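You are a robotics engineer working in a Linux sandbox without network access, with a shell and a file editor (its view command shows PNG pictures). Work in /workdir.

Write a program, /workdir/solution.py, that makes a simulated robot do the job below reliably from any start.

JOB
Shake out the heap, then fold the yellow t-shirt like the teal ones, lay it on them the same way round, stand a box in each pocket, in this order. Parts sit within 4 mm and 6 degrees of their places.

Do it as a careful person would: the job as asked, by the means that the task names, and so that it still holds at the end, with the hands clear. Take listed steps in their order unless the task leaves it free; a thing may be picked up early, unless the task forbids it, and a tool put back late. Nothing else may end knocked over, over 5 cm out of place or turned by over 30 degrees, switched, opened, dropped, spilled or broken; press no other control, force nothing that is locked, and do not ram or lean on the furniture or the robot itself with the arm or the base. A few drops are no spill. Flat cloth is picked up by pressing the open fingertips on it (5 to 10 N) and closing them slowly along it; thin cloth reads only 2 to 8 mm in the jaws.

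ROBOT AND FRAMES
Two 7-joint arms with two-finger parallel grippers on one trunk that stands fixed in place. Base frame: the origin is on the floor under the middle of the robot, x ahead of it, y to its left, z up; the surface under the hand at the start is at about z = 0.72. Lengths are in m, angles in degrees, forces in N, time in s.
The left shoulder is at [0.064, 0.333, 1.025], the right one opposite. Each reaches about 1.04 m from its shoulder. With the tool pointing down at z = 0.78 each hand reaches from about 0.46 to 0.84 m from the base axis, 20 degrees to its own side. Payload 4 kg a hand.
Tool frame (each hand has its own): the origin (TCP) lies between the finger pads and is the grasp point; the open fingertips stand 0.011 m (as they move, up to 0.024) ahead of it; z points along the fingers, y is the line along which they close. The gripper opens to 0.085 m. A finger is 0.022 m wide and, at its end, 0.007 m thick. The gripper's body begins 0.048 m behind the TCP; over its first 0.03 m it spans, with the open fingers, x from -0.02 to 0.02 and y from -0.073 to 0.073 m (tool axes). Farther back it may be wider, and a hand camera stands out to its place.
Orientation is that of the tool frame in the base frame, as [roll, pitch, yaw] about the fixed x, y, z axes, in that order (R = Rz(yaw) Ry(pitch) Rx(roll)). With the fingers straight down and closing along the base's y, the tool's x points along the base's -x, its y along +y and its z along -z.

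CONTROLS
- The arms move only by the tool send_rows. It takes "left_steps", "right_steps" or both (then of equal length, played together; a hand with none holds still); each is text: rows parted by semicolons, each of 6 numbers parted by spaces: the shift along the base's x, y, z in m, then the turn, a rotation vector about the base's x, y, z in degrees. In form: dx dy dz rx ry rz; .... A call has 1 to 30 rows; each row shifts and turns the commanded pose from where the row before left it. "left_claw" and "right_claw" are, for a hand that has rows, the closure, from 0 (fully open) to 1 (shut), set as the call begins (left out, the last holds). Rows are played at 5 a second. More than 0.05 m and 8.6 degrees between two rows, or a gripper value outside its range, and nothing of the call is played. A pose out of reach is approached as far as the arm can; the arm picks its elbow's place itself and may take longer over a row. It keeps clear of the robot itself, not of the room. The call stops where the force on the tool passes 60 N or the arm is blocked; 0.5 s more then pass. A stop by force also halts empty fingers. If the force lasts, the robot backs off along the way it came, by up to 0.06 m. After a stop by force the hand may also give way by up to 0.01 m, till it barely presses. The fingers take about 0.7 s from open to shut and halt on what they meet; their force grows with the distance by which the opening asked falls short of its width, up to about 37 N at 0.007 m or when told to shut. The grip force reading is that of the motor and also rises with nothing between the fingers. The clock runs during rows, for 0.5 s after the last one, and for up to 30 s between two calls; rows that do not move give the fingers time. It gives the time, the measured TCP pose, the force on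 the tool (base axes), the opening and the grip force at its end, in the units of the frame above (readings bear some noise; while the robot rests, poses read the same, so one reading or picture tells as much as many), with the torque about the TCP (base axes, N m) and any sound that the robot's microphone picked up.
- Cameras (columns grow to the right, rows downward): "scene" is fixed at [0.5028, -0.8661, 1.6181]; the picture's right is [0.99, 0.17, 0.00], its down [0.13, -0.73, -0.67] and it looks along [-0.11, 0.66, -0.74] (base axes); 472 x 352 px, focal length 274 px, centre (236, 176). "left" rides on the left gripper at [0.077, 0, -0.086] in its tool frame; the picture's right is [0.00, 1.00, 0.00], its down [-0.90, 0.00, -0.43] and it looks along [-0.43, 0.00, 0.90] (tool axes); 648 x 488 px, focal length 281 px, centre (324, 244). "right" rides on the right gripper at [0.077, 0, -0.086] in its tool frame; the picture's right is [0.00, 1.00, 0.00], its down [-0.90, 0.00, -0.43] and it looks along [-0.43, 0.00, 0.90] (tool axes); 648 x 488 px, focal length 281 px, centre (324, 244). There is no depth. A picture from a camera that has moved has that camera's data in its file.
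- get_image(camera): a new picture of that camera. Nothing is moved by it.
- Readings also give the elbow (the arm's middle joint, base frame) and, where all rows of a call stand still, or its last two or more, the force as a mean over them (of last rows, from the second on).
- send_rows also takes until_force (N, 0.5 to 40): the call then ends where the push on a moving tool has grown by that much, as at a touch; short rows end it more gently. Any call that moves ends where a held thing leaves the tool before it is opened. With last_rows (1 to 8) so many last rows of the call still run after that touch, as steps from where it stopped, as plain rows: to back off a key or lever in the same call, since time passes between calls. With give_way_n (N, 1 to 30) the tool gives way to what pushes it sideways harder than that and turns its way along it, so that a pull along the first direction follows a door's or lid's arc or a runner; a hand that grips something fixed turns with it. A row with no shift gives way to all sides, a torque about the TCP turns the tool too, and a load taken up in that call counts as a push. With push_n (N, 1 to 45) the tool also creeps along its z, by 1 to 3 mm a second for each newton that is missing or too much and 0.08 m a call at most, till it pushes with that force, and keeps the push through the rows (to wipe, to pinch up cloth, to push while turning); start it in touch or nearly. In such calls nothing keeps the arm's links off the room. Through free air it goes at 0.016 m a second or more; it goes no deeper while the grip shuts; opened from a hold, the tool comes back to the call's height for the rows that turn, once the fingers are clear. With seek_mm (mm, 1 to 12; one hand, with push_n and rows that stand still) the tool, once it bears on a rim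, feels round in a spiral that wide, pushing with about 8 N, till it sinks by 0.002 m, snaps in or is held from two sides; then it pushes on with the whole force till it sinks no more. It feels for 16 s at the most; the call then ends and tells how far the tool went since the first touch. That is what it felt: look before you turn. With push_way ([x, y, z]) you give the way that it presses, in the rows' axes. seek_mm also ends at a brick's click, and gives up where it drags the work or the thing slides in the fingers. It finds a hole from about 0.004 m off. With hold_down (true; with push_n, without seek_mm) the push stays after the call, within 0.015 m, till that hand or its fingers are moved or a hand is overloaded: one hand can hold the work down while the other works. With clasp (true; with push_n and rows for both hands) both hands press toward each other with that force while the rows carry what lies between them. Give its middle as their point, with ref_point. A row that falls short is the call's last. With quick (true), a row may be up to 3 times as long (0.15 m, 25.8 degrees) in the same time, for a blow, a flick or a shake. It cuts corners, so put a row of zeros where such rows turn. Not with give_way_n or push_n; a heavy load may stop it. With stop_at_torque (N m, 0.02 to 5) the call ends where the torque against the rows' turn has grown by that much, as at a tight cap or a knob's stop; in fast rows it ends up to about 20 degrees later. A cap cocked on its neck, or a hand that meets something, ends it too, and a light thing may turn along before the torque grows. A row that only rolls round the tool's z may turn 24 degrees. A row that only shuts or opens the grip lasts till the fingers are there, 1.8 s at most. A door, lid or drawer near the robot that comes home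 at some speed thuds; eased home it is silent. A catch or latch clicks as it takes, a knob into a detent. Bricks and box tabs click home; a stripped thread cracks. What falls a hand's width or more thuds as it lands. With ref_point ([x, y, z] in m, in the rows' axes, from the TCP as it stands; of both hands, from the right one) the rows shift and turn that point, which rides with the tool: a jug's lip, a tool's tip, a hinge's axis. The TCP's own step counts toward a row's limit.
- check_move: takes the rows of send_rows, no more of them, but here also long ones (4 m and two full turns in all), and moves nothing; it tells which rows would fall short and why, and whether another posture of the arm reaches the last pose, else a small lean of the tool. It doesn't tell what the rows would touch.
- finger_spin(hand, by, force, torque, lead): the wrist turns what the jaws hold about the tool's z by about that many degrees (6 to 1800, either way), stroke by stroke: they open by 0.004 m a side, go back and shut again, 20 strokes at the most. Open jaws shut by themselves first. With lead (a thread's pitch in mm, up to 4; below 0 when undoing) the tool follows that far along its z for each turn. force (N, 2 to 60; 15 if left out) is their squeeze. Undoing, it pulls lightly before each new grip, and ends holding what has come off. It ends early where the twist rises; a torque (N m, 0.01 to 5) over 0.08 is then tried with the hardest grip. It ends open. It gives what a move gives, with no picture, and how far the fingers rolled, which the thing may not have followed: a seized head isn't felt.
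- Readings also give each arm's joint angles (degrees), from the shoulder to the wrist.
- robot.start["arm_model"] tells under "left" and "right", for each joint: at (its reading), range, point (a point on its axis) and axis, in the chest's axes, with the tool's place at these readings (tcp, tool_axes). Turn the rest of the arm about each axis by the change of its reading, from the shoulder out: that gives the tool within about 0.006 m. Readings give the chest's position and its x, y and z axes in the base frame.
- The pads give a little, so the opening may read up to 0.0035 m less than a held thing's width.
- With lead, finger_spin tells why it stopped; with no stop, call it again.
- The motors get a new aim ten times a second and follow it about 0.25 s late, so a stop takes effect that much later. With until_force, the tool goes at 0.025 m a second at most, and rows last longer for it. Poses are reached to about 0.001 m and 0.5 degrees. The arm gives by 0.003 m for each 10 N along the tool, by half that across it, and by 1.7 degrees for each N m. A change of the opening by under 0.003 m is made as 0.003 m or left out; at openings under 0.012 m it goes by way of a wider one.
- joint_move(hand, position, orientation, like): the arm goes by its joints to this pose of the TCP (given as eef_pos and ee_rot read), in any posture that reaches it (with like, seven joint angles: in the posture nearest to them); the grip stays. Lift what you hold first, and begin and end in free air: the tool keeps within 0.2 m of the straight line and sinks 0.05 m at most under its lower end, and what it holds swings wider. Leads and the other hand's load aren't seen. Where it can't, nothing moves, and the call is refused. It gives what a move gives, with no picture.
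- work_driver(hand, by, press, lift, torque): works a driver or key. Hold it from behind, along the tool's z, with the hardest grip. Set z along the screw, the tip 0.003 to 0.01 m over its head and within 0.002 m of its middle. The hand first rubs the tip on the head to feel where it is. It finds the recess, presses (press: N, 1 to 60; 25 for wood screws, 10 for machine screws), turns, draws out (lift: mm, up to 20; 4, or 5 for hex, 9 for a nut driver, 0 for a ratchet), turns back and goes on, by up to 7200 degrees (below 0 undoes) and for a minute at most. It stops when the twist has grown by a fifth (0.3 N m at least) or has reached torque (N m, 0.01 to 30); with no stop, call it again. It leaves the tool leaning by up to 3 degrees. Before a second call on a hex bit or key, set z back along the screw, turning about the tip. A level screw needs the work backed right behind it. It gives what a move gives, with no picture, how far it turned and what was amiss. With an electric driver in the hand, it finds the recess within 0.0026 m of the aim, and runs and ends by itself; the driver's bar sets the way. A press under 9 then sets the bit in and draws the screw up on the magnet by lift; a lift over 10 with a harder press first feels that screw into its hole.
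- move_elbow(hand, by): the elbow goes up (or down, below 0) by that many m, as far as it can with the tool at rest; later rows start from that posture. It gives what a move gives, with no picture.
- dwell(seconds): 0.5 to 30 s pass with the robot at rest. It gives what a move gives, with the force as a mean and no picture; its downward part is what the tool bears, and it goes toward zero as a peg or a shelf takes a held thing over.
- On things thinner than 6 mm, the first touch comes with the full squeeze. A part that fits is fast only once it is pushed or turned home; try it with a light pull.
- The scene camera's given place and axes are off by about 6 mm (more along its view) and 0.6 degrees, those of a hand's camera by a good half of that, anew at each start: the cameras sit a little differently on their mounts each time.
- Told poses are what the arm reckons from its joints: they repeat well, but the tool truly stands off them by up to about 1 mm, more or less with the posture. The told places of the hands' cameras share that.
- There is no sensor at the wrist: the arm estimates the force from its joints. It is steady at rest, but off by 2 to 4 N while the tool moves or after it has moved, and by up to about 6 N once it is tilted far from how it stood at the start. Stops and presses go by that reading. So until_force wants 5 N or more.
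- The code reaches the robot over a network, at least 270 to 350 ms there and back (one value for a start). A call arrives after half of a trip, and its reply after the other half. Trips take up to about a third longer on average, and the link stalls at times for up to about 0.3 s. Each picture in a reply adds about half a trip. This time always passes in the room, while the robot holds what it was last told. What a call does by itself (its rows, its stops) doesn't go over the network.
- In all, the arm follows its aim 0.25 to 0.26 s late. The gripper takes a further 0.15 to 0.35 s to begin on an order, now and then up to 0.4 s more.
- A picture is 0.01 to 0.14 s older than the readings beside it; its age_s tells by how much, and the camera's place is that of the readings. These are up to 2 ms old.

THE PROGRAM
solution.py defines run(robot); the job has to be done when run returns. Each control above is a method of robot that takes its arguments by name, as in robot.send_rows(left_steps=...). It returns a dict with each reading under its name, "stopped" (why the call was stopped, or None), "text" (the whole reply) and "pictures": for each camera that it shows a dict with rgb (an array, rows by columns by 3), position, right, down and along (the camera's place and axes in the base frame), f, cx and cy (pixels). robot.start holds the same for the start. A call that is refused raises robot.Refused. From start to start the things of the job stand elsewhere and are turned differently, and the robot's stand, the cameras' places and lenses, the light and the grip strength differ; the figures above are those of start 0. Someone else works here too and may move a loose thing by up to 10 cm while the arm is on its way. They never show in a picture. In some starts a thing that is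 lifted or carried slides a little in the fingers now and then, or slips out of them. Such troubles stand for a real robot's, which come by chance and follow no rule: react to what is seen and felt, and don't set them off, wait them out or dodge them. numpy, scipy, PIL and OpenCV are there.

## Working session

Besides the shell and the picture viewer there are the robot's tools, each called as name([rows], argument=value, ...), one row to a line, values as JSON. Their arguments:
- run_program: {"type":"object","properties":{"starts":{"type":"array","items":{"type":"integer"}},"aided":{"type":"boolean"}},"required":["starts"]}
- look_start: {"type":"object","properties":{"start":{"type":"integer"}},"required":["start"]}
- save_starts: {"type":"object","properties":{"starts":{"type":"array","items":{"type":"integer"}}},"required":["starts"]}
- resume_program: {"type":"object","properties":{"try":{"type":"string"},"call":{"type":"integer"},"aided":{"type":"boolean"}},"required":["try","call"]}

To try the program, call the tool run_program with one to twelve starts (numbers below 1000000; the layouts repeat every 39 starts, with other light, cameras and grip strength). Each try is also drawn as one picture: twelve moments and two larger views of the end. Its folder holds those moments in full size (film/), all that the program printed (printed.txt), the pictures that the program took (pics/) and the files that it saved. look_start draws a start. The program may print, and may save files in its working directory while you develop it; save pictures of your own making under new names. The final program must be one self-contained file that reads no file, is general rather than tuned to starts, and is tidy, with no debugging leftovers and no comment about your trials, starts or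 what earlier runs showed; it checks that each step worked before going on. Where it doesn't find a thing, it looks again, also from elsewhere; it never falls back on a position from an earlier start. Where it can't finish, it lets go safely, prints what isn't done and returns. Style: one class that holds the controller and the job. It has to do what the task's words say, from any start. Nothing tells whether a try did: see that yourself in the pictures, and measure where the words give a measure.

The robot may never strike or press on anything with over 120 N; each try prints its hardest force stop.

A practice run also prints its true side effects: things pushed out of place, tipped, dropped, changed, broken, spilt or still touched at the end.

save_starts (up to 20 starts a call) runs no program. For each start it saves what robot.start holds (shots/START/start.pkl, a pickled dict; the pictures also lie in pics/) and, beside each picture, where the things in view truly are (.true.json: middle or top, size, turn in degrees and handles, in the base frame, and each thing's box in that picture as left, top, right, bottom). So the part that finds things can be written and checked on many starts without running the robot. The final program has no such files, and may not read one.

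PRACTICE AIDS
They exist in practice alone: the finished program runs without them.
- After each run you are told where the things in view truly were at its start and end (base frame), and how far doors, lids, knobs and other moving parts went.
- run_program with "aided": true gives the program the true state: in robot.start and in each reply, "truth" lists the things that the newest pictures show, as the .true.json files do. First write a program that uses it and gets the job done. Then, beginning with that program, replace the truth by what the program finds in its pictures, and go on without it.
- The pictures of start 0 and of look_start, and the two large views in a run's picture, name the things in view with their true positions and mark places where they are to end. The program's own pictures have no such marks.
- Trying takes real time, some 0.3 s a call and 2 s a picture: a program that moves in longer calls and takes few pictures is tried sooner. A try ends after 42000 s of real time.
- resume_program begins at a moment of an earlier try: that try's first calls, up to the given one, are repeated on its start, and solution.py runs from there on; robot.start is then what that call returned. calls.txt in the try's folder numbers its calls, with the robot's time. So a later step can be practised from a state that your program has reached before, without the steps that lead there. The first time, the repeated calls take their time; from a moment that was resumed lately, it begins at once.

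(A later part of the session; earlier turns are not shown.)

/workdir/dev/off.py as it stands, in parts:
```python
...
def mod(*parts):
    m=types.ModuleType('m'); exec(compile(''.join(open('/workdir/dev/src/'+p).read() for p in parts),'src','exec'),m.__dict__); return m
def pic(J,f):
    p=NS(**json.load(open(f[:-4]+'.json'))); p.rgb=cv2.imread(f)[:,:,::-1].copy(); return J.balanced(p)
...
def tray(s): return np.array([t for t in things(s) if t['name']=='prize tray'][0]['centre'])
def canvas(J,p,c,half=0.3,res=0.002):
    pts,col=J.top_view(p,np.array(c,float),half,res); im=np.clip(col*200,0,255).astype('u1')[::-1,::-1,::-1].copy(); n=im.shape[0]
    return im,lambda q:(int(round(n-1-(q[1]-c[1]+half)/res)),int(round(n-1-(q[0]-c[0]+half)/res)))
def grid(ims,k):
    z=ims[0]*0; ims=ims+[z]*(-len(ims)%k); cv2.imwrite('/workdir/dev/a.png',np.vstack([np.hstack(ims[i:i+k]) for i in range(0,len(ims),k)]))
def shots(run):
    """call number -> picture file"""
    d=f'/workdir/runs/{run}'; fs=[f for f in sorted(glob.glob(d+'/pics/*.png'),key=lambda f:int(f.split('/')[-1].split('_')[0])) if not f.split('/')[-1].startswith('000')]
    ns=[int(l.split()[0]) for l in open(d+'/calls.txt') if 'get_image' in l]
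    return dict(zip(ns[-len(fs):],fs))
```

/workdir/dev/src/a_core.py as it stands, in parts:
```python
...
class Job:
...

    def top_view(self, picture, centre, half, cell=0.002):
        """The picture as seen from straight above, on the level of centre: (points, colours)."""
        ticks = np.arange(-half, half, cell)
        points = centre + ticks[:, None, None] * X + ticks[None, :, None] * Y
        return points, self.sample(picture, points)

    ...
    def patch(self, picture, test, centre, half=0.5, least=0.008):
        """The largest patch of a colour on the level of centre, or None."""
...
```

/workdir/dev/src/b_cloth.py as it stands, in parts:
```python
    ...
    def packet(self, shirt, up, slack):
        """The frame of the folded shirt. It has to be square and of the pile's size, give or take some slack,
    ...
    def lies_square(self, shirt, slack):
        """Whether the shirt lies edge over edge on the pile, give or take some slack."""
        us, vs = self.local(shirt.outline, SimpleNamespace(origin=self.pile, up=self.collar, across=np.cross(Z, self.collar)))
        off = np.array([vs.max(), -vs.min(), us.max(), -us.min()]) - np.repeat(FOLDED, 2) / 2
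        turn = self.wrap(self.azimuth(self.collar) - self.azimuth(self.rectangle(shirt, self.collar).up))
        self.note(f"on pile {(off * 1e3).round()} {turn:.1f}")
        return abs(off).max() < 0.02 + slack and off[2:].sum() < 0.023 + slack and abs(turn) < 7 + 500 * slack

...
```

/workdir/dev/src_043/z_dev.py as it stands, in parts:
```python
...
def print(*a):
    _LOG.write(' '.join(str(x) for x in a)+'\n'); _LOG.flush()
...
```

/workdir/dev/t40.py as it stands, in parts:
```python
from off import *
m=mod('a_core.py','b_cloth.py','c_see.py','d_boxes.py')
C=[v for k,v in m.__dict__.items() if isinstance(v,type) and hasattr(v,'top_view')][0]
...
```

View /workdir/dev/a.png

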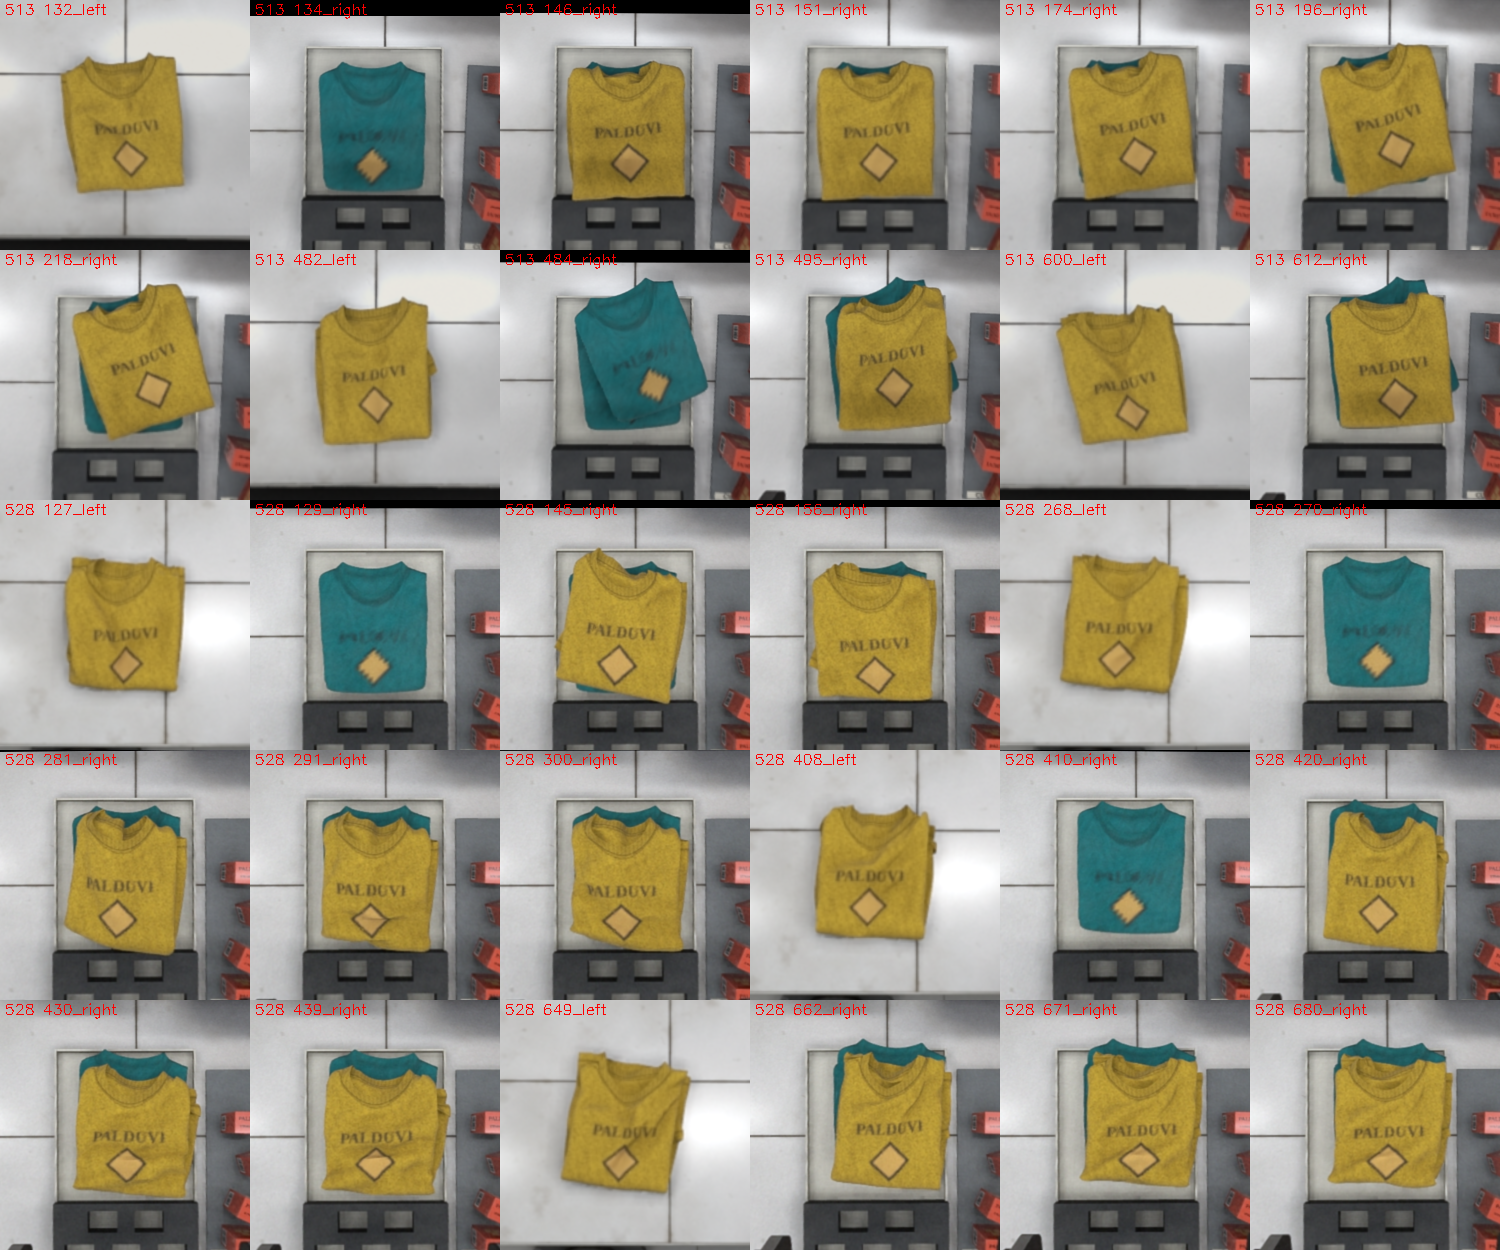

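```bash
cd /workdir/dev; cat > t41.py <<'E'
from off import *
m=mod('a_core.py','b_cloth.py','c_see.py','d_boxes.py')
C=[v for k,v in m.__dict__.items() if isinstance(v,type) and hasattr(v,'top_view')][0]
J=C.__new__(C); J.note=lambda t:print('   ',t)
ims=[]
jobs=[(s,sorted(glob.glob(f'/workdir/runs/043_start{s}/pics/*right.png'),key=lambda f:int(f.split('/')[-1].split('_')[0]))[-1]) for s in (501,504,507,510,516,519,522,525,531,534)]
jobs+=[(513,'/workdir/runs/043_start513/pics/146_right.png'),(528,'/workdir/runs/043_start528/pics/156_right.png')]
for s,f in jobs:
    p=pic(J,f); J.pile=tray(s)+[.057,.002,0]; J.pile[2]=m.PILE_TOP; J.collar=m.X
    sh=J.patch(p,J.is_yellow,J.pile+.013*m.Z,half=.4); print(s)
    try: J.packet(sh,J.collar,.001)
    except Exception as e: print('   ',e)
    J.lies_square(sh,.001)
    im,_=canvas(J,p,J.pile+.013*m.Z,.18,.001); cv2.putText(im,f'{s}',(4,14),0,.5,(0,0,255),1); ims.append(im[:360,:360])
grid(ims,4)
E
python3 t41.py; grep -n "BADGE_TO\|^FOLDED\|^PATIENCE" src/a_core.py; grep -n "def run" -B45 -A12 ../solution.py | tail -62
```

```text
501
    badge 0.76
    packet [ 0.561 -0.23   0.779] 0 L=0.207 W=0.196 filled=0.95 u=0.001 d=0.034 room=0.009 out=0.006
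    on pile [-15.  -2.   3.   7.] 0.0
504
    badge 0.62
    packet [ 0.558 -0.326  0.779] -3 L=0.212 W=0.185 filled=0.93 u=-0.005 d=0.038 room=0.001 out=0.008
    on pile [-13.   8.   3.  -3.] 3.4
507
    badge 0.72
    packet [ 0.515 -0.328  0.779] 0 L=0.217 W=0.184 filled=0.93 u=0.000 d=0.048 room=-0.001 out=0.012
    on pile [-5. -2. -1. -1.] -0.0
510
    badge 0.66
    packet [ 0.566 -0.272  0.779] -3 L=0.211 W=0.193 filled=0.91 u=-0.008 d=0.030 room=0.009 out=0.008
    on pile [-6. -4.  7.  1.] 2.6
516
    badge 0.69
    packet [ 0.535 -0.274  0.779] -5 L=0.221 W=0.186 filled=0.93 u=-0.005 d=0.045 room=0.009 out=0.011
    on pile [ 18. -16.  11.   1.] 4.5
519
    badge 0.54
    packet [ 0.569 -0.223  0.779] 2 L=0.205 W=0.201 filled=0.92 u=-0.005 d=0.045 room=-0.011 out=0.007
    on pile [-6. -9. 13.  1.] -1.6
522
    badge 0.73
    packet [ 0.612 -0.278  0.779] 0 L=0.206 W=0.188 filled=0.95 u=-0.006 d=0.037 room=-0.002 out=0.004
    on pile [-14.  -4.   1.   1.] -0.1
525
    badge 0.71
    packet [ 0.618 -0.28   0.779] 0 L=0.210 W=0.189 filled=0.95 u=-0.013 d=0.035 room=0.002 out=0.008
    on pile [-6. -8. -1.  4.] 0.0
531
    badge 0.71
    packet [ 0.622 -0.372  0.779] 0 L=0.218 W=0.180 filled=0.91 u=0.001 d=0.038 room=0.006 out=0.012
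    on pile [ 2. -8.  3. -9.] 0.0
534
    badge 0.69
    packet [ 0.562 -0.274  0.779] 3 L=0.213 W=0.194 filled=0.92 u=-0.007 d=0.038 room=0.000 out=0.008
    on pile [-8.  3.  9. -3.] -3.2
513
    badge 0.76
    packet [ 0.457 -0.383  0.779] 0 L=0.219 W=0.186 filled=0.93 u=-0.005 d=0.059 room=-0.014 out=0.012
    the collar does not lie as it should
    on pile [-13.   8.  -5.   5.] -0.0
528
    badge 0.69
    packet [ 0.504 -0.577  0.779] -4 L=0.217 W=0.199 filled=0.89 u=-0.010 d=0.040 room=-0.001 out=0.014
    the folded shirt is not square
    on pile [-14.  12.   9.   7.] 3.9
36:FOLDED = np.array([0.224, 0.186])    # length and width of a folded shirt
37:BADGE_TO_SHOULDER = 0.165   # from the diamond on the chest up to the shoulders beside the collar
38:BADGE_TO_HEM = 0.243        # and down to the hem
40:PATIENCE = 2000             # s, after which the shaking out is given up
1530-        return any(off < 0.007 and turn < 8 for off, turn in (self.mismatch(box, self.seat(self.block, k, turn))
1531-                                                               for k in range(len(POCKETS)) for turn in (0, 180)))
1532-
1533-    def fill_pockets(self):
1534-        """Stands one box after another in the pockets, looking anew each time."""
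1535-        for _ in range(20):
1536-            pictures, seated = self.see_pockets()
1537-            if seated.all():
1538-                return
1539-            ground = self.ground(seated)
1540-            covered, feet = self.survey_boxes(pictures, ground)
1541-            options = [(np.inf,)]
1542-            for foot in feet:
1543-                box, near = self.see_box(foot, ground)
1544-                if box and not self.is_seated(box):
1545-                    heights = self.height_map(box, covered | near, ground)
1546-                    options.append((*self.plan_box(box, heights, seated), box, heights))
1547-                    if options[-1][0] < 100:
1548-                        break
1549-            cost, *plan = min(options, key=lambda option: option[0])
1550-            if cost < 600:
1551-                self.move_box(*plan)
1552-        raise self.Failed("not every pocket holds a box")
1553-
1554-    # ------------------------------------------------------------------ the job
1555-
1556-    def work(self):
1557-        """Does the steps in their order, and makes sure that the shirt still lies as it should at the end."""
1558-        left_to_do = "the shirt and the boxes"
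1559-        try:
1560-            self.survey()
1561-            self.calibrate_cameras()
1562-            self.fold_and_lay()
1563-            left_to_do = "the boxes"
1564-            self.fill_pockets()
1565-            left_to_do = "the shirt, which did not stay as it was laid"
1566-            self.check_pile(self.see_laid(), slack=0.012)
1567-            print("done")
1568-        except (self.Failed, self.robot.Refused) as trouble:
1569-            print(f"not done: {left_to_do} ({trouble})")
1570-            if self.pile is not None:
1571-                self.let_go()
1572-                self.stand({h: self.parked(h) for h in HANDS})
1573-
1574-
1575:def run(robot):
1576-    Job(robot).work()
```

View /workdir/dev/a.png

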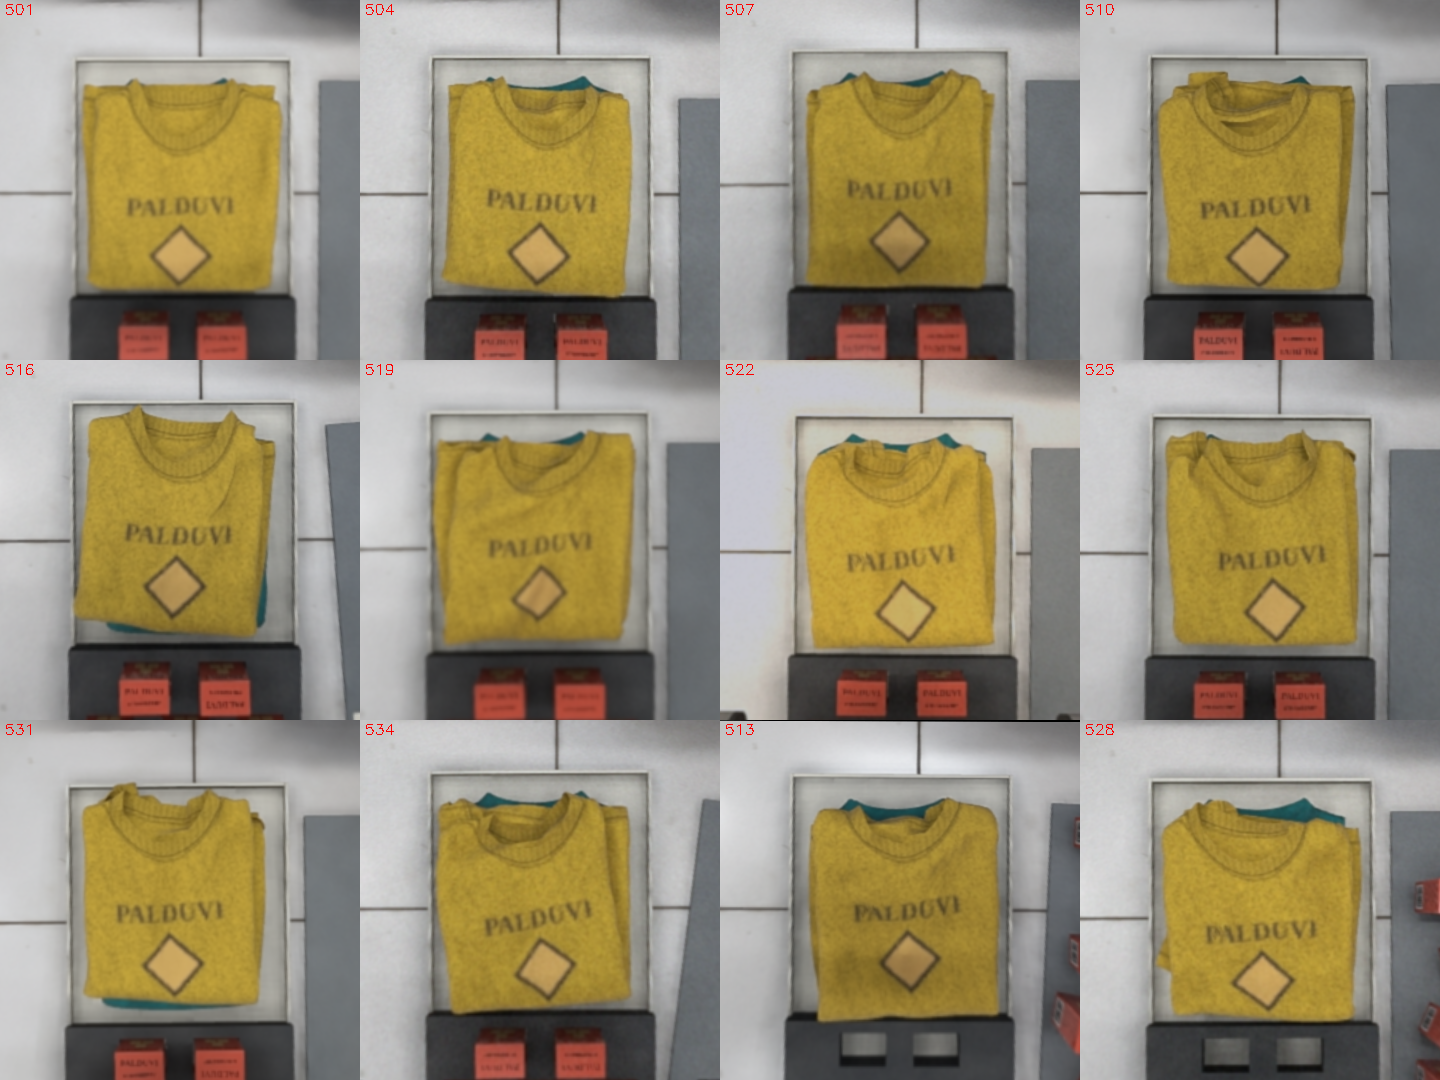

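```bash
cd /workdir/dev; cat t34.py; cat fake.py | head -70; cat ed.py; cat t10.py; grep -n "def plan(" -A32 src/a_core.py
```

```text
# the final file's pile steps on real pictures of run 042, with a fake robot
from fake import *
import re
m=types.ModuleType('m'); exec(compile(open('/workdir/solution.py').read(),'src','exec'),m.__dict__)
for s in (246,268):
    run=f'042_start{s}'; S=shots(run); L=open(f'/workdir/runs/{run}/log.txt').read(); ks=[int(k) for k in re.findall(r'#(\d+) pic right[^\n]*\n  TRUE',L)]
    x,y,a=map(float,re.findall(r' pile \[ *(\S+) +(\S+) +\S+\] (\S+) 0',L)[-1]); out=[]
    for first in range(min(2,len(ks))):
        r=Fake(s%39); r.m=m; J=r.J=m.Job(r); J.pile=np.array([x,y,m.PILE_TOP]); J.collar=J.way(a); J.area=np.array([.53,y+.42,.72]); q=ks[first:]; n=[0]
        def picture(c): n[0]+=1; return pic(J,S[q.pop(0) if len(q)>1 else q[0]])
        J.picture=picture; J.stand=lambda ps:J.move({h:[p] for h,p in ps.items()},dict.fromkeys(ps,.085)); J.holds=lambda h:J.gap(h)<.02
        try: J.check_pile(J.square_up(),.001); out.append(f'ok/{n[0]}')
        except J.Failed as e: out.append(f'{e}/{n[0]}')
    print(s,out,r.bad)
from off import *
import pickle
from scipy.spatial.transform import Rotation as Rot
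class Fake:
    class Refused(Exception): pass
    def __init__(s,n): s.start={k:v for k,v in pickle.load(open(f'/workdir/shots/{n}/start.pkl','rb')).items() if k!='pictures'}; s.o=dict(s.start); s.o['stopped']=None; s.bad=[]; s.rows=0; s.tag=''
    def joint_move(s,hand,position,orientation,like):
        s.o[hand+'_eef_pos']=position; s.o[hand+'_ee_rot']=orientation; return dict(s.o)
    def get_image(s,camera): return {'pictures':{camera:None}}
    def send_rows(s,**a):
        for h in('left','right'):
            if h+'_steps' not in a: continue
            R=Rot.from_euler('xyz',s.o[h+'_ee_rot'],degrees=True); p=np.array(s.o[h+'_eef_pos']); rows=np.array([[float(v) for v in r.split()] for r in a[h+'_steps'].split(';')])
            assert len(rows)<=30
            if 'until_force' in a: rows=rows[:2]
            for r in rows:
                k=3 if a.get('quick') else 1
                assert np.linalg.norm(r[:3])<=0.05*k and np.linalg.norm(r[3:])<=8.6*k,r
                p=p+r[:3]; R=Rot.from_rotvec(r[3:],degrees=True)*R
                d,b,ro=s.J.posture(h,p,R.as_matrix())
                if d>0.728 or d<0.245 or b>118 or abs(ro)>172: s.bad.append((s.tag,h,np.round(p,2).tolist(),round(float(d),3),int(b),int(ro)))
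            s.o[h+'_eef_pos']=p; s.o[h+'_ee_rot']=R.as_euler('xyz',degrees=True)
            if h+'_claw' in a: s.o[h+'_finger_gap']=max(0.003,0.085*(1-a[h+'_claw']))
        s.rows+=len(rows); s.o['time']=s.rows*0.2
        return dict(s.o)
def shape(J,poly,o,up):
    ac=np.cross([0,0,1.],up); P=np.array([o+u*ac+v*up for u,v in poly]); out=J.resampled(np.vstack([np.linspace(a,b,60) for a,b in zip(P,np.roll(P,-1,0))]),0.002)
    return NS(outline=out,points=out,centre=out.mean(0)),NS(origin=o,up=up,across=ac,ends=[o+0.16*ac,o-0.16*ac])
def sub(p,a,b):
    s=open(p).read(); assert s.count(a)==1,(p,a,s.count(a)); open(p,'w').write(s.replace(a,b))
def between(p,a,b,new):
    s=open(p).read(); i=s.index(a); j=s.index(b,i) if b else len(s); open(p,'w').write(s[:i]+new+s[j:])
A,B,C,D,ZD=('/workdir/dev/src/'+n for n in ('a_core.py','b_cloth.py','c_see.py','d_boxes.py','z_dev.py'))
# offline air run with arm-arm clearance and shoulder angle per call
from fake import *
import builtins
xf=sys.argv[2] if len(sys.argv)>2 else 'x6.py'; lim=float(sys.argv[3]) if len(sys.argv)>3 else .16
src=''.join(open('/workdir/dev/src/'+p).read() for p in ('a_core.py','b_cloth.py','c_see.py','d_boxes.py','z_dev.py',xf)).replace("_LOG=open('log.txt','w')","_LOG=open('/tmp/log.txt','w')")
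def chain(m,h,p,R):
    S=m.SHOULDER[h]; W=p-m.WRIST*R[:,2]; a=W-S; d=np.linalg.norm(a); o=a/d; up=m.Z-o*o[2]; up/=np.linalg.norm(up); d=min(d,.735)
    f=(m.UPPER_ARM**2-m.FOREARM**2+d*d)/2/d; E=S+o*f+up*np.sqrt(max(m.UPPER_ARM**2-f*f,0))
    hz=o*[1,1,0]; hz/=np.linalg.norm(hz)
    return np.vstack([np.linspace(S,E,12),np.linspace(E,W,12),np.linspace(W,p-.06*R[:,2],12)]),np.degrees(np.arctan2((E-S)@hz,(E-S)[2]))
class F2(Fake):
    def send_rows(s,**a):
        T={}
        for h in('left','right'):
            R=Rot.from_euler('xyz',s.o[h+'_ee_rot'],degrees=True); p=np.array(s.o[h+'_eef_pos']); T[h]=[]
            n=len((a.get('left_steps') or a['right_steps']).split(';'))
            rows=np.array([[float(v) for v in r.split()] for r in a[h+'_steps'].split(';')]) if h+'_steps' in a else np.zeros((n,6))
            if 'until_force' in a: rows=rows[:2]
            for r in rows: p=p+r[:3]; R=Rot.from_rotvec(r[3:],degrees=True)*R; T[h].append(chain(s.m,h,p,R.as_matrix()))
        D=[np.linalg.norm(l[0][:,None]-r[0][None],axis=-1) for l,r in zip(T['left'],T['right'])]; k=int(np.argmin([d.min() for d in D])); i,j=np.unravel_index(D[k].argmin(),D[k].shape)
        import inspect; fn=[f.function for f in inspect.stack() if f.filename=='src' and f.function not in('send','move','go','f','<lambda>','step','run','<dictcomp>')]
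        j2={h:min(t[1] for t in T[h]) for h in T if h+'_steps' in a}
        if D[k].min()<lim: s.cl.append('%s %s row %d/%d clear %.3f L%s R%s'%(s.tag,'/'.join(fn[::-1]),k+1,len(D),D[k].min(),'ufh'[i//12],'ufh'[j//12]))
        for h in j2:
            if j2[h]<8: s.j2.append((s.tag,fn[0] if fn else '',h[0],int(j2[h])))
        return Fake.send_rows(s,**a)
for s in map(int,sys.argv[1].split(',')):
    m=types.ModuleType('m'); exec(compile(src,'src','exec'),m.__dict__); r=F2(s); r.m=m; r.cl=[]; r.j2=[]; r.J=m.Job(r); t=tray(s)
    def fp(J,*a): J.collar=m.X; J.pile=np.array([t[0]+.052,t[1],m.PILE_TOP])
    m.Job.find_pile=fp; m.Job.find_block=lambda J,p,near,yaw:np.r_[t[0]-.163,t[1],.746,-90]; m.Job.fit_edges=lambda J,p,s,m,sp,r:(sp*0,1); m.Job.picture=lambda J,c:0; m.Job.see_shirt=lambda J:0; m.Dev.note=lambda *a:0; m.Job.stand=lambda J,ps:J.move({h:[p] for h,p in ps.items()},dict.fromkeys(ps,.085))
    def pr(*a):
        if a[0]=='--': r.tag=a[1]
        elif a[0]!='real' and (a[0]!='shift' or a[1]): print(*a)
    m.print=pr; m.run(r); d={}
    for b in r.bad: d.setdefault(b[:2],[]).append(b[2:])
    print(s,t[:2],*[(k,len(v),v[len(v)//2]) for k,v in d.items()],*r.cl,sep='\n   '); print('   j2',len(r.j2),sorted(r.j2,key=lambda q:q[-1])[:4])
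190:    def plan(self, hand, points, closing, slack=0, camera=None, flip=False, rivals=None):
191-        """Poses that take the fingertips through points of (place, wished finger direction[, turn]).
192-        The jaws close along the azimuth `closing`, give or take `slack`; `camera` is its better side.
193-        Where the cloth is flipped, jaws that begin askew end askew the other way.
194-        Rivals are the other hand's poses at the same moments."""
195-        options = []
196-        for offset in np.arange(-slack, slack + 1, 15.0):
197-            for yaw in (closing + offset - 90, closing + offset + 90):
198-                yaws = np.linspace(yaw, yaw - 2 * offset * flip, len(points))
199-                poses, costs = zip(*(self.fit(hand, place, wish, yaws[i] + sum(turn), i == 0, rivals and rivals[i])
200-                                     for i, (place, wish, *turn) in enumerate(points)))
201-                wrong_side = camera is not None and self.way(yaw) @ camera > 0
202-                between = np.linspace(poses[:-1] or poses, poses[1:] or poses, 6).reshape(-1, 6)
203-                strain = self.strain(hand, between[:, :3], self.frame(between[:, 3:]))
204-                options.append((np.mean(costs) + 2 * strain.max() + 0.5 * abs(offset) + 300 * wrong_side, list(poses)))
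205-        return min(options, key=lambda option: option[0])[1]
206-
207-    def plan_both(self, points, closing, slack=0, camera=None):
208-        """Plans for both hands whose arms keep clear of each other. The cameras look outward unless told."""
209-        plans = {}
210-        for h in list(points) * 2:
211-            side = SIDE[h] * Y if camera is None else camera
212-            plans[h] = self.plan(h, points[h], closing, slack, side, rivals=plans.get(OTHER[h]))
213-        return plans
214-
215-    def view_pose(self, hand, target, distance, slope=12):
216-        """The pose from which the hand's camera sees the target in the clear part of its picture."""
217-        options = []
218-        for more in range(-24, 40, 3):
219-            heading = self.azimuth(target - SHOULDER[hand]) * np.clip(more / 9, 0, 1)
220-            angles = np.array([heading + 180, 0, -(slope + more + 10)])
221-            axes = self.frame(angles)
222-            tcp = target - distance * self.slant(self.way(heading), slope + more) - axes @ CAMERA
```

```bash
cd /workdir/dev; ls ../runs/043_start525/pics | grep png | tr '\n' ' '| sed 's/.png//g' | cut -c1-800; echo; cat src/x6.py | head -60
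```

```text
000_left 000_right 000_scene 006_right 008_right 011_right 014_right 016_right 019_right 023_left 025_left 028_left 032_left 035_left 049_left 066_left 079_left 092_left 107_left 122_left 134_left 146_left 161_left 176_left 178_left 189_left 204_left 218_left 231_left 242_left 256_left 270_left 283_left 297_left 310_left 321_left 331_left 340_left 347_left 349_right 360_right 369_right 379_right 382_left 384_right 397_left 408_left 421_left 435_left 447_left 461_left 474_left 485_left 495_left 504_left 511_left 513_right 523_right 525_right 528_right 530_right 532_right 534_right 536_right 538_right 540_right 543_right 547_right 553_right 556_right 559_right 563_right 565_right 568_right 570_right 572_right 574_right 577_right 579_right 581_right 585_right 591_right 594_right 597_right 601

def shape(J,poly,o,up):
    ac=np.cross(Z,up); P=np.array([o+u*ac+v*up for u,v in poly]); out=J.resampled(np.vstack([np.linspace(a,b,60) for a,b in zip(P,np.roll(P,-1,0))]),0.002)
    return SimpleNamespace(outline=out,points=out,centre=out.mean(0),area=abs(cv2.contourArea(np.float32(poly)))),SimpleNamespace(origin=o.copy(),up=up,across=ac)
def run(robot):
    J=Dev(Spy(robot)); J.robot.cloth=False; print('real',time.time())
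    J.v={}; J.find_badge=lambda *a:[0,-.07]
    J.survey(); J.calibrate_cameras(); J.see_shirt(); J.note('views')
    J.holds=lambda h:J.gap(h)<.02; J.print_share=lambda *a:1; J.profile=lambda *a:0; J.stretch=lambda s:0; J.find_pile=lambda *a:0; J.sticking_out=lambda *a:0
    T=[(-.158,0),(.158,0),(.158,.26),(.18,.26),(.2,.33),(.131,.386),(.051,.426),(0,.415),(-.051,.426),(-.131,.386),(-.2,.33),(-.18,.26),(-.158,.26)]
    o=np.array([J.near+.01,J.area[1],.72]); S=lambda poly,o=o:shape(J,poly,o,X)
    box=[(-.095,0),(.095,0),(.095,.215),(-.095,.215)]
    look=lambda:J.stand({'left':J.view_pose('left',J.area,.58),'right':J.parked('right')})
    Q=[]; J.see_shirt=lambda *a:(look(),Q[0])[1]
    tip=lambda p,a:SimpleNamespace(place=np.array(p),inward=J.way(a))
    def step(tag,fn,*q):
        Q[:]=q; print('--',tag)
        try: return fn()
        except J.Failed as e: print('FAILED',tag,e); J.let_go()
        finally: look()
    look()
    step('hem',lambda:J.lay_by_hem(tip(o+.16*Y,-45),tip(o-.16*Y,45)))
    for tag,o2 in (('',o),('far ',o+.035*X+.01*Y)):
        if tag: T[4]=(.24,.32); T[-3]=(-.24,.32)
        flat,f=S(T,o2); J.see_crease=lambda fr,side:(look(),(S([(np.clip(u,-.09,.082 if side>0 else 1),v) for u,v in T],fr.origin)[0],fr))[1]
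        sh,f=step(tag+'side-1',lambda:J.fold_side(flat,f,-1)); sh,f=step(tag+'slide',lambda:J.bring_into_reach(sh,f)); print('shift',(f.origin-o2)[1].round(3))
        sh,f=step(tag+'side1',lambda:J.fold_side(sh,f,1)); step(tag+'half',lambda:J.fold_half(sh,f),S(box,f.origin)[0])
        step(tag+'spin',lambda:J.turn_round(J.rectangle(shape(J,box,f.origin,J.way(8 if tag else -8))[0],-X)),0)
    step('lay',lambda:J.lay_on_pile(S(box,np.array([J.near+.02,np.clip(0,J.pile[1]+.33,J.area[1]),.72]))[0]))
    J.stand({'left':J.parked('left')})
    step('drag pile',lambda:J.hang_and_drag(tip(J.pile+[-.11,.09,0],-45)))
    step('drag sleeve',lambda:J.hang_and_drag(tip(o+[.33,-.2,0],100)))
    step('drag near',lambda:J.hang_and_drag(tip(o+[0,.09,0],-45)))
    step('sleeves',lambda:J.lay_by_sleeves(tip(o+[.33,-.2,0],100),tip(o+[.33,.2,0],-100)))
    step('diag',lambda:J.lay_by_sleeves(tip(o+[.02,.1,0],-20),tip(o+[.25,-.24,0],90)))
    step('diag hem',lambda:J.lay_by_hem(tip(o+[.04,.12,0],0),tip(o+[.24,.24,0],-100)))
    J.note('end'); print('real',time.time())
```

View /workdir/runs/043_start525/film.png

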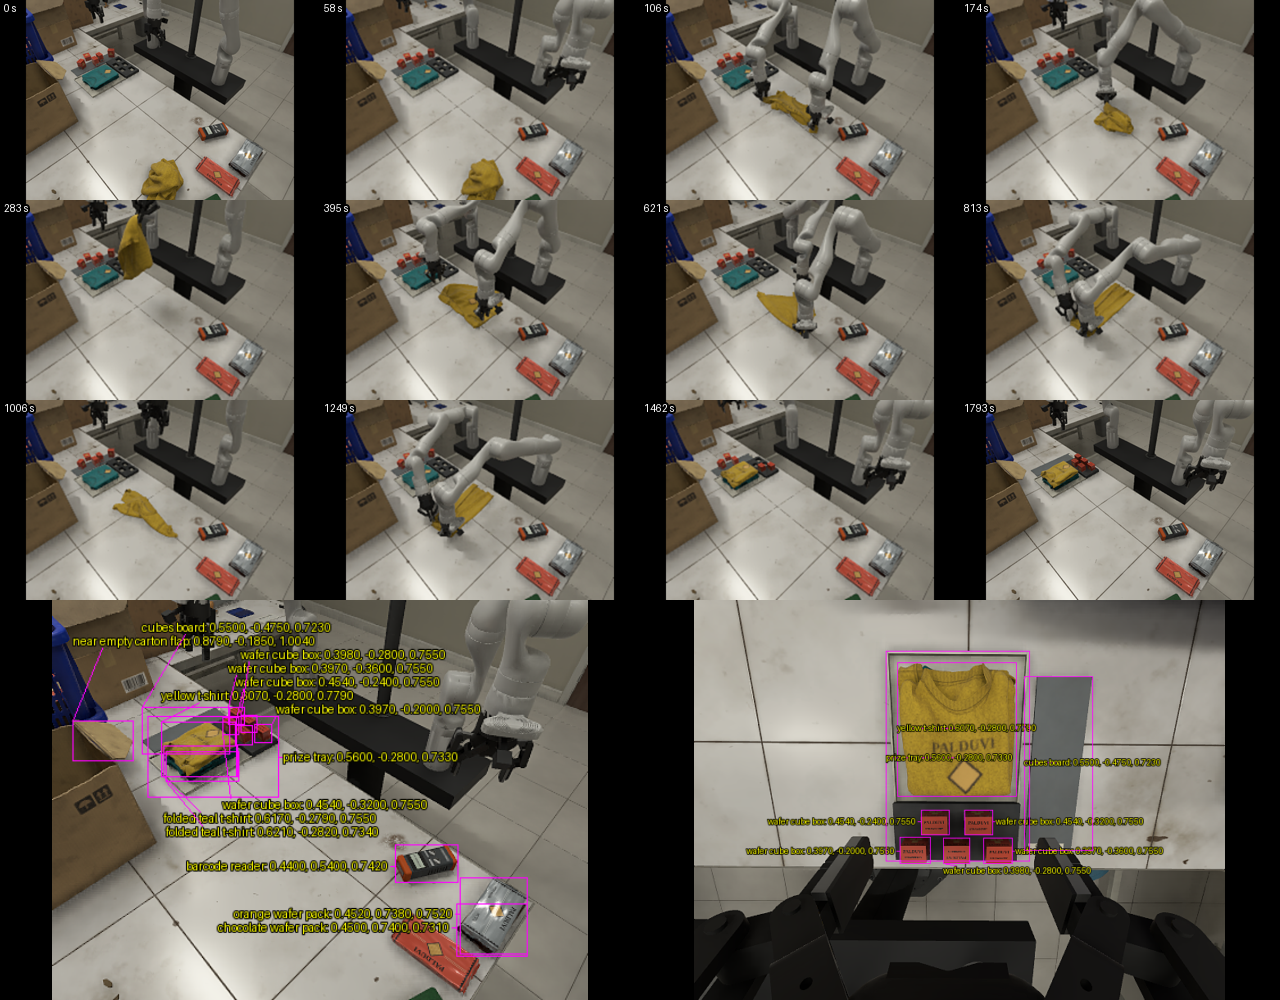

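```bash
cd /workdir/dev; python3 t40.py $(for n in 035 049 066 079 092 107 122 134 146 161 176 178 189 204 218 231 242 256 270 283 297 310; do echo 525:${n}_left:w; done) 525:321_left:w 525:331_left:w 525:340_left:y 525:347_left:y 525:360_right 525:369_right 525:379_right 525:511_left:y; grep -n "" ../runs/043_start525/calls.txt | sed -n 130,200p | cut -d: -f2 | sed 's/ s send_rows//' | tr '\n' ';'
```

```text
130 374.6;131 378.0;132 381.4;133 382.5;134 385.8;135 389.3;136 391.8;137 393.2;138 395.4;139 399.0;140 399.3 s get_image;141 400.8;142 401.1 s get_image;143 405.1;144 411.0;145 412.2;146 416.0;147 419.9;148 425.8;149 427.3;150 429.3;151 432.2;152 432.5 s get_image;153 438.1;154 443.9;155 445.2;156 449.2;157 452.3;158 453.3;159 456.7;160 460.1;161 462.5;162 464.9;163 466.9;164 470.4;165 470.7 s get_image;166 476.3;167 482.1;168 483.4;169 487.3;170 489.9;171 491.0;172 494.3;173 497.8;174 500.2;175 502.4;176 504.5;177 508.0;178 508.3 s get_image;179 513.7;180 519.6;181 520.8;182 524.1;183 526.3;184 527.4;185 530.9;186 537.4;187 538.8;188 541.0;189 544.4;190 544.7 s get_image;191 549.1;192 554.9;193 556.1;194 559.7;195 563.7;196 569.5;197 570.9;198 572.9;199 576.4;200 576.8 s get_image;
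```

View /workdir/dev/a.png

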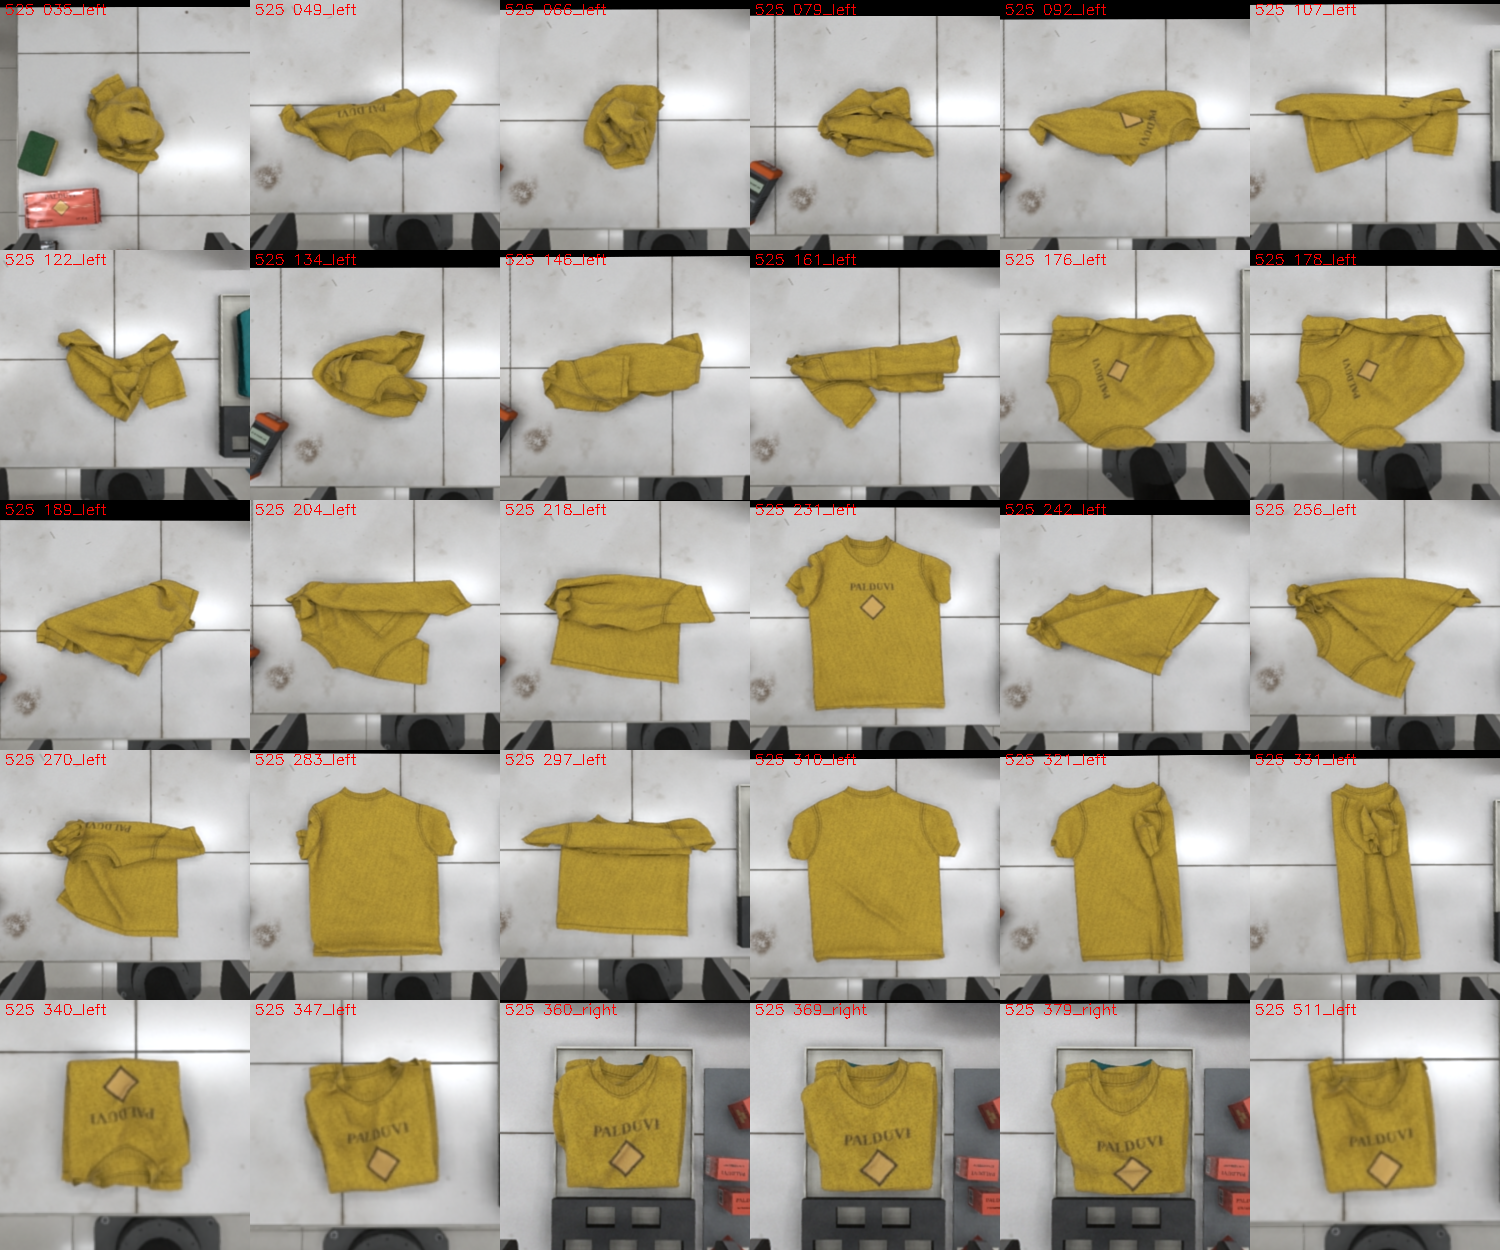

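```bash
cd /workdir/dev; sed -n 28,112p ../runs/043_start525/calls.txt | sed 's/ s send_rows//' | tr '\n' ';'; echo; grep -n "def send(" -A75 src/a_core.py; python3 - <<'E'
from off import *
S=shots('043_start525'); print({k:v.split('/')[-1] for k,v in S.items() if 25<k<115})
E
```

```text
28 75.8;29 77.9;30 83.1;31 87.7;32 93.5;33 95.2;34 97.2;35 100.0;36 100.3 s get_image;37 105.8;38 111.6;39 112.8;40 116.1;41 118.5;42 119.6;43 123.1;44 127.0;45 128.4;46 130.2;47 134.6;48 134.9 s get_image;49 138.9;50 144.7;51 146.7;52 150.1;53 154.0;54 159.9;55 161.3;56 163.4;57 167.0;58 167.4 s get_image;59 171.3;60 174.2;61 176.2;62 179.9;63 183.7;64 189.7;65 191.2;66 193.2;67 196.8;68 197.2 s get_image;69 202.2;70 205.1;71 207.0;72 210.3;73 213.4;74 214.4;75 217.8;76 221.2;77 223.7;78 225.3;79 227.3;80 230.8;81 231.2 s get_image;82 239.1;83 240.7;84 243.4;85 244.6;86 250.0;87 251.7;88 252.9;89 254.0;90 256.0;91 257.6;92 259.9;93 262.5;94 262.8 s get_image;95 266.8;96 272.6;97 274.4;98 278.6;99 283.2;100 289.0;101 290.4;102 292.5;103 296.1;104 296.4 s get_image;105 300.6;106 302.7;107 305.2;108 308.8;109 312.8;110 318.8;111 320.2;112 322.2;
261:    def send(self, rows, openings=None, **options):
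262-        """Plays rows of any number. Returns why they were stopped, or None."""
263-        claws = {h + "_claw": float(np.clip(1 - w / MAX_OPENING, 0, 1)) for h, w in (openings or {}).items()}
264-        for first in range(0, len(next(iter(rows.values()))), 30):
265-            steps = {h + "_steps": ";".join(" ".join(f"{v:.5f}" for v in row) for row in r[first:first + 30])
266-                     for h, r in rows.items()}
267-            self.now.update(self.robot.send_rows(**steps, **claws, **options))
268-            if self.now["stopped"]:
269-                break
270-        return self.now["stopped"]
271-
272-    def move(self, ways, openings=None, step=0.045, rest=0, **options):
273-        """Takes the hands through their lists of poses together, in straight lines."""
274-        tracks = {h: [self.unwound(h, self.pose(h))] for h in ways}
275-        for goals in zip(*ways.values()):
276-            legs = {h: self.line(h, tracks[h][-1], self.unwound(h, goal)) for h, goal in zip(ways, goals)}
277-            run = np.r_[0, np.cumsum(np.max([self.row_sizes(leg, step) for leg in legs.values()], axis=0) + 1e-9)]
278-            ticks = np.linspace(0, run[-1], int(run[-1]) + 2)[1:]
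279-            for h, leg in legs.items():
280-                tracks[h] += list(np.transpose([np.interp(ticks, run, column) for column in leg.T]))
281-        rows = {}
282-        for h, track in tracks.items():
283-            track = np.array(track + track[-1:] * rest)
284-            turned = Rotation.from_matrix(self.frame(track[:, 3:]))
285-            rows[h] = np.c_[np.diff(track[:, :3], axis=0), (turned[1:] * turned[:-1].inv()).as_rotvec(degrees=True)]
286-        return self.send(rows, openings, **options)
287-
288-    def line(self, hand, start, end):
289-        """Poses in fine steps from start to end, bent where the arm would be stretched straight or folded shut."""
290-        poses = np.linspace(start, end, 400)
291-        wrist = poses[:, :3] - WRIST * self.frame(poses[:, 3:])[..., 2] - SHOULDER[hand]
292-        ends = np.linalg.norm(wrist[[0, -1]], axis=1)
293-        limits = min(0.265, *ends), max(UPPER_ARM + FOREARM - 0.012, ends[0])
294-        least, most = (np.sqrt(np.maximum(limit ** 2 - wrist[:, 2:] ** 2, 0)) for limit in limits)
295-        out = np.linalg.norm(wrist[:, :2], axis=1, keepdims=True)
296-        poses[:, :2] += wrist[:, :2] * (np.clip(out, least, np.maximum(most, 0.1)) / out - 1)
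297-        return poses
298-
299-    @staticmethod
300-    def row_sizes(poses, step):
301-        """The share of a row that each step between the poses takes."""
302-        changes = abs(np.diff(poses, axis=0))
303-        yaw, tilt, lean = changes[:, 3:].T
304-        return np.maximum(np.linalg.norm(changes[:, :3], axis=1) / step, np.hypot(tilt, yaw + lean) / 8.2)
305-
306-    def go(self, ways, openings=None, **options):
307-        """A move that has to get through. Cloth that comes away from open fingers does not end it."""
308-        stopped = self.move(ways, openings, **options)
309-        if stopped and "left the tool" in stopped and not (self.gripping or any(self.holds(h) for h in ways)):
310-            stopped = self.move({h: way[-1:] for h, way in ways.items()}, openings, **options)
311-        if stopped:
312-            raise self.Failed(f"a move was stopped: {stopped}")
313-
314-    def jaws(self, openings, rows=1):
315-        self.send({h: np.zeros((rows, 6)) for h in openings}, openings)
316-
317-    def swing_to(self, hand, pose):
318-        """Goes to a pose by the joints, ending with the elbow up and the wrist unwound."""
319-        axes = self.frame(pose[3:])
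320-        _, bend, roll = self.posture(hand, pose[:3], axes)
321-        heading = self.azimuth(pose[:3] - WRIST * axes[:, 2] - SHOULDER[hand])
322-        like = [-SIDE[hand] * heading, 35, 0, 80, 0, bend, SIDE[hand] * roll]
323-        try:
324-            self.now.update(self.robot.joint_move(
325-                hand=hand, position=pose[:3].tolist(), like=[float(v) for v in like],
326-                orientation=Rotation.from_matrix(axes).as_euler("xyz", degrees=True).tolist()))
327-        except self.robot.Refused:
328-            self.go({hand: [pose]})
329-
330-    def stand(self, poses):
331-        """Takes empty hands to poses in free air, and puts right a wrist or an elbow that has turned over."""
332-        self.move({h: [pose] for h, pose in poses.items()}, dict.fromkeys(poses, MAX_OPENING))
333-        for h, pose in poses.items():
334-            joints = self.wrap(np.array(self.now[h + "_joint angles"]))
335-            if max(abs(joints[[2, 4]])) > 60 or joints[5] < 0 or np.linalg.norm((self.pose(h) - pose)[:3]) > 0.02:
336-                print("reset", h, joints.round())
{26: '035_left.png', 36: '049_left.png', 48: '066_left.png', 58: '079_left.png', 68: '092_left.png', 81: '107_left.png', 94: '122_left.png', 104: '134_left.png', 114: '146_left.png'}
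```

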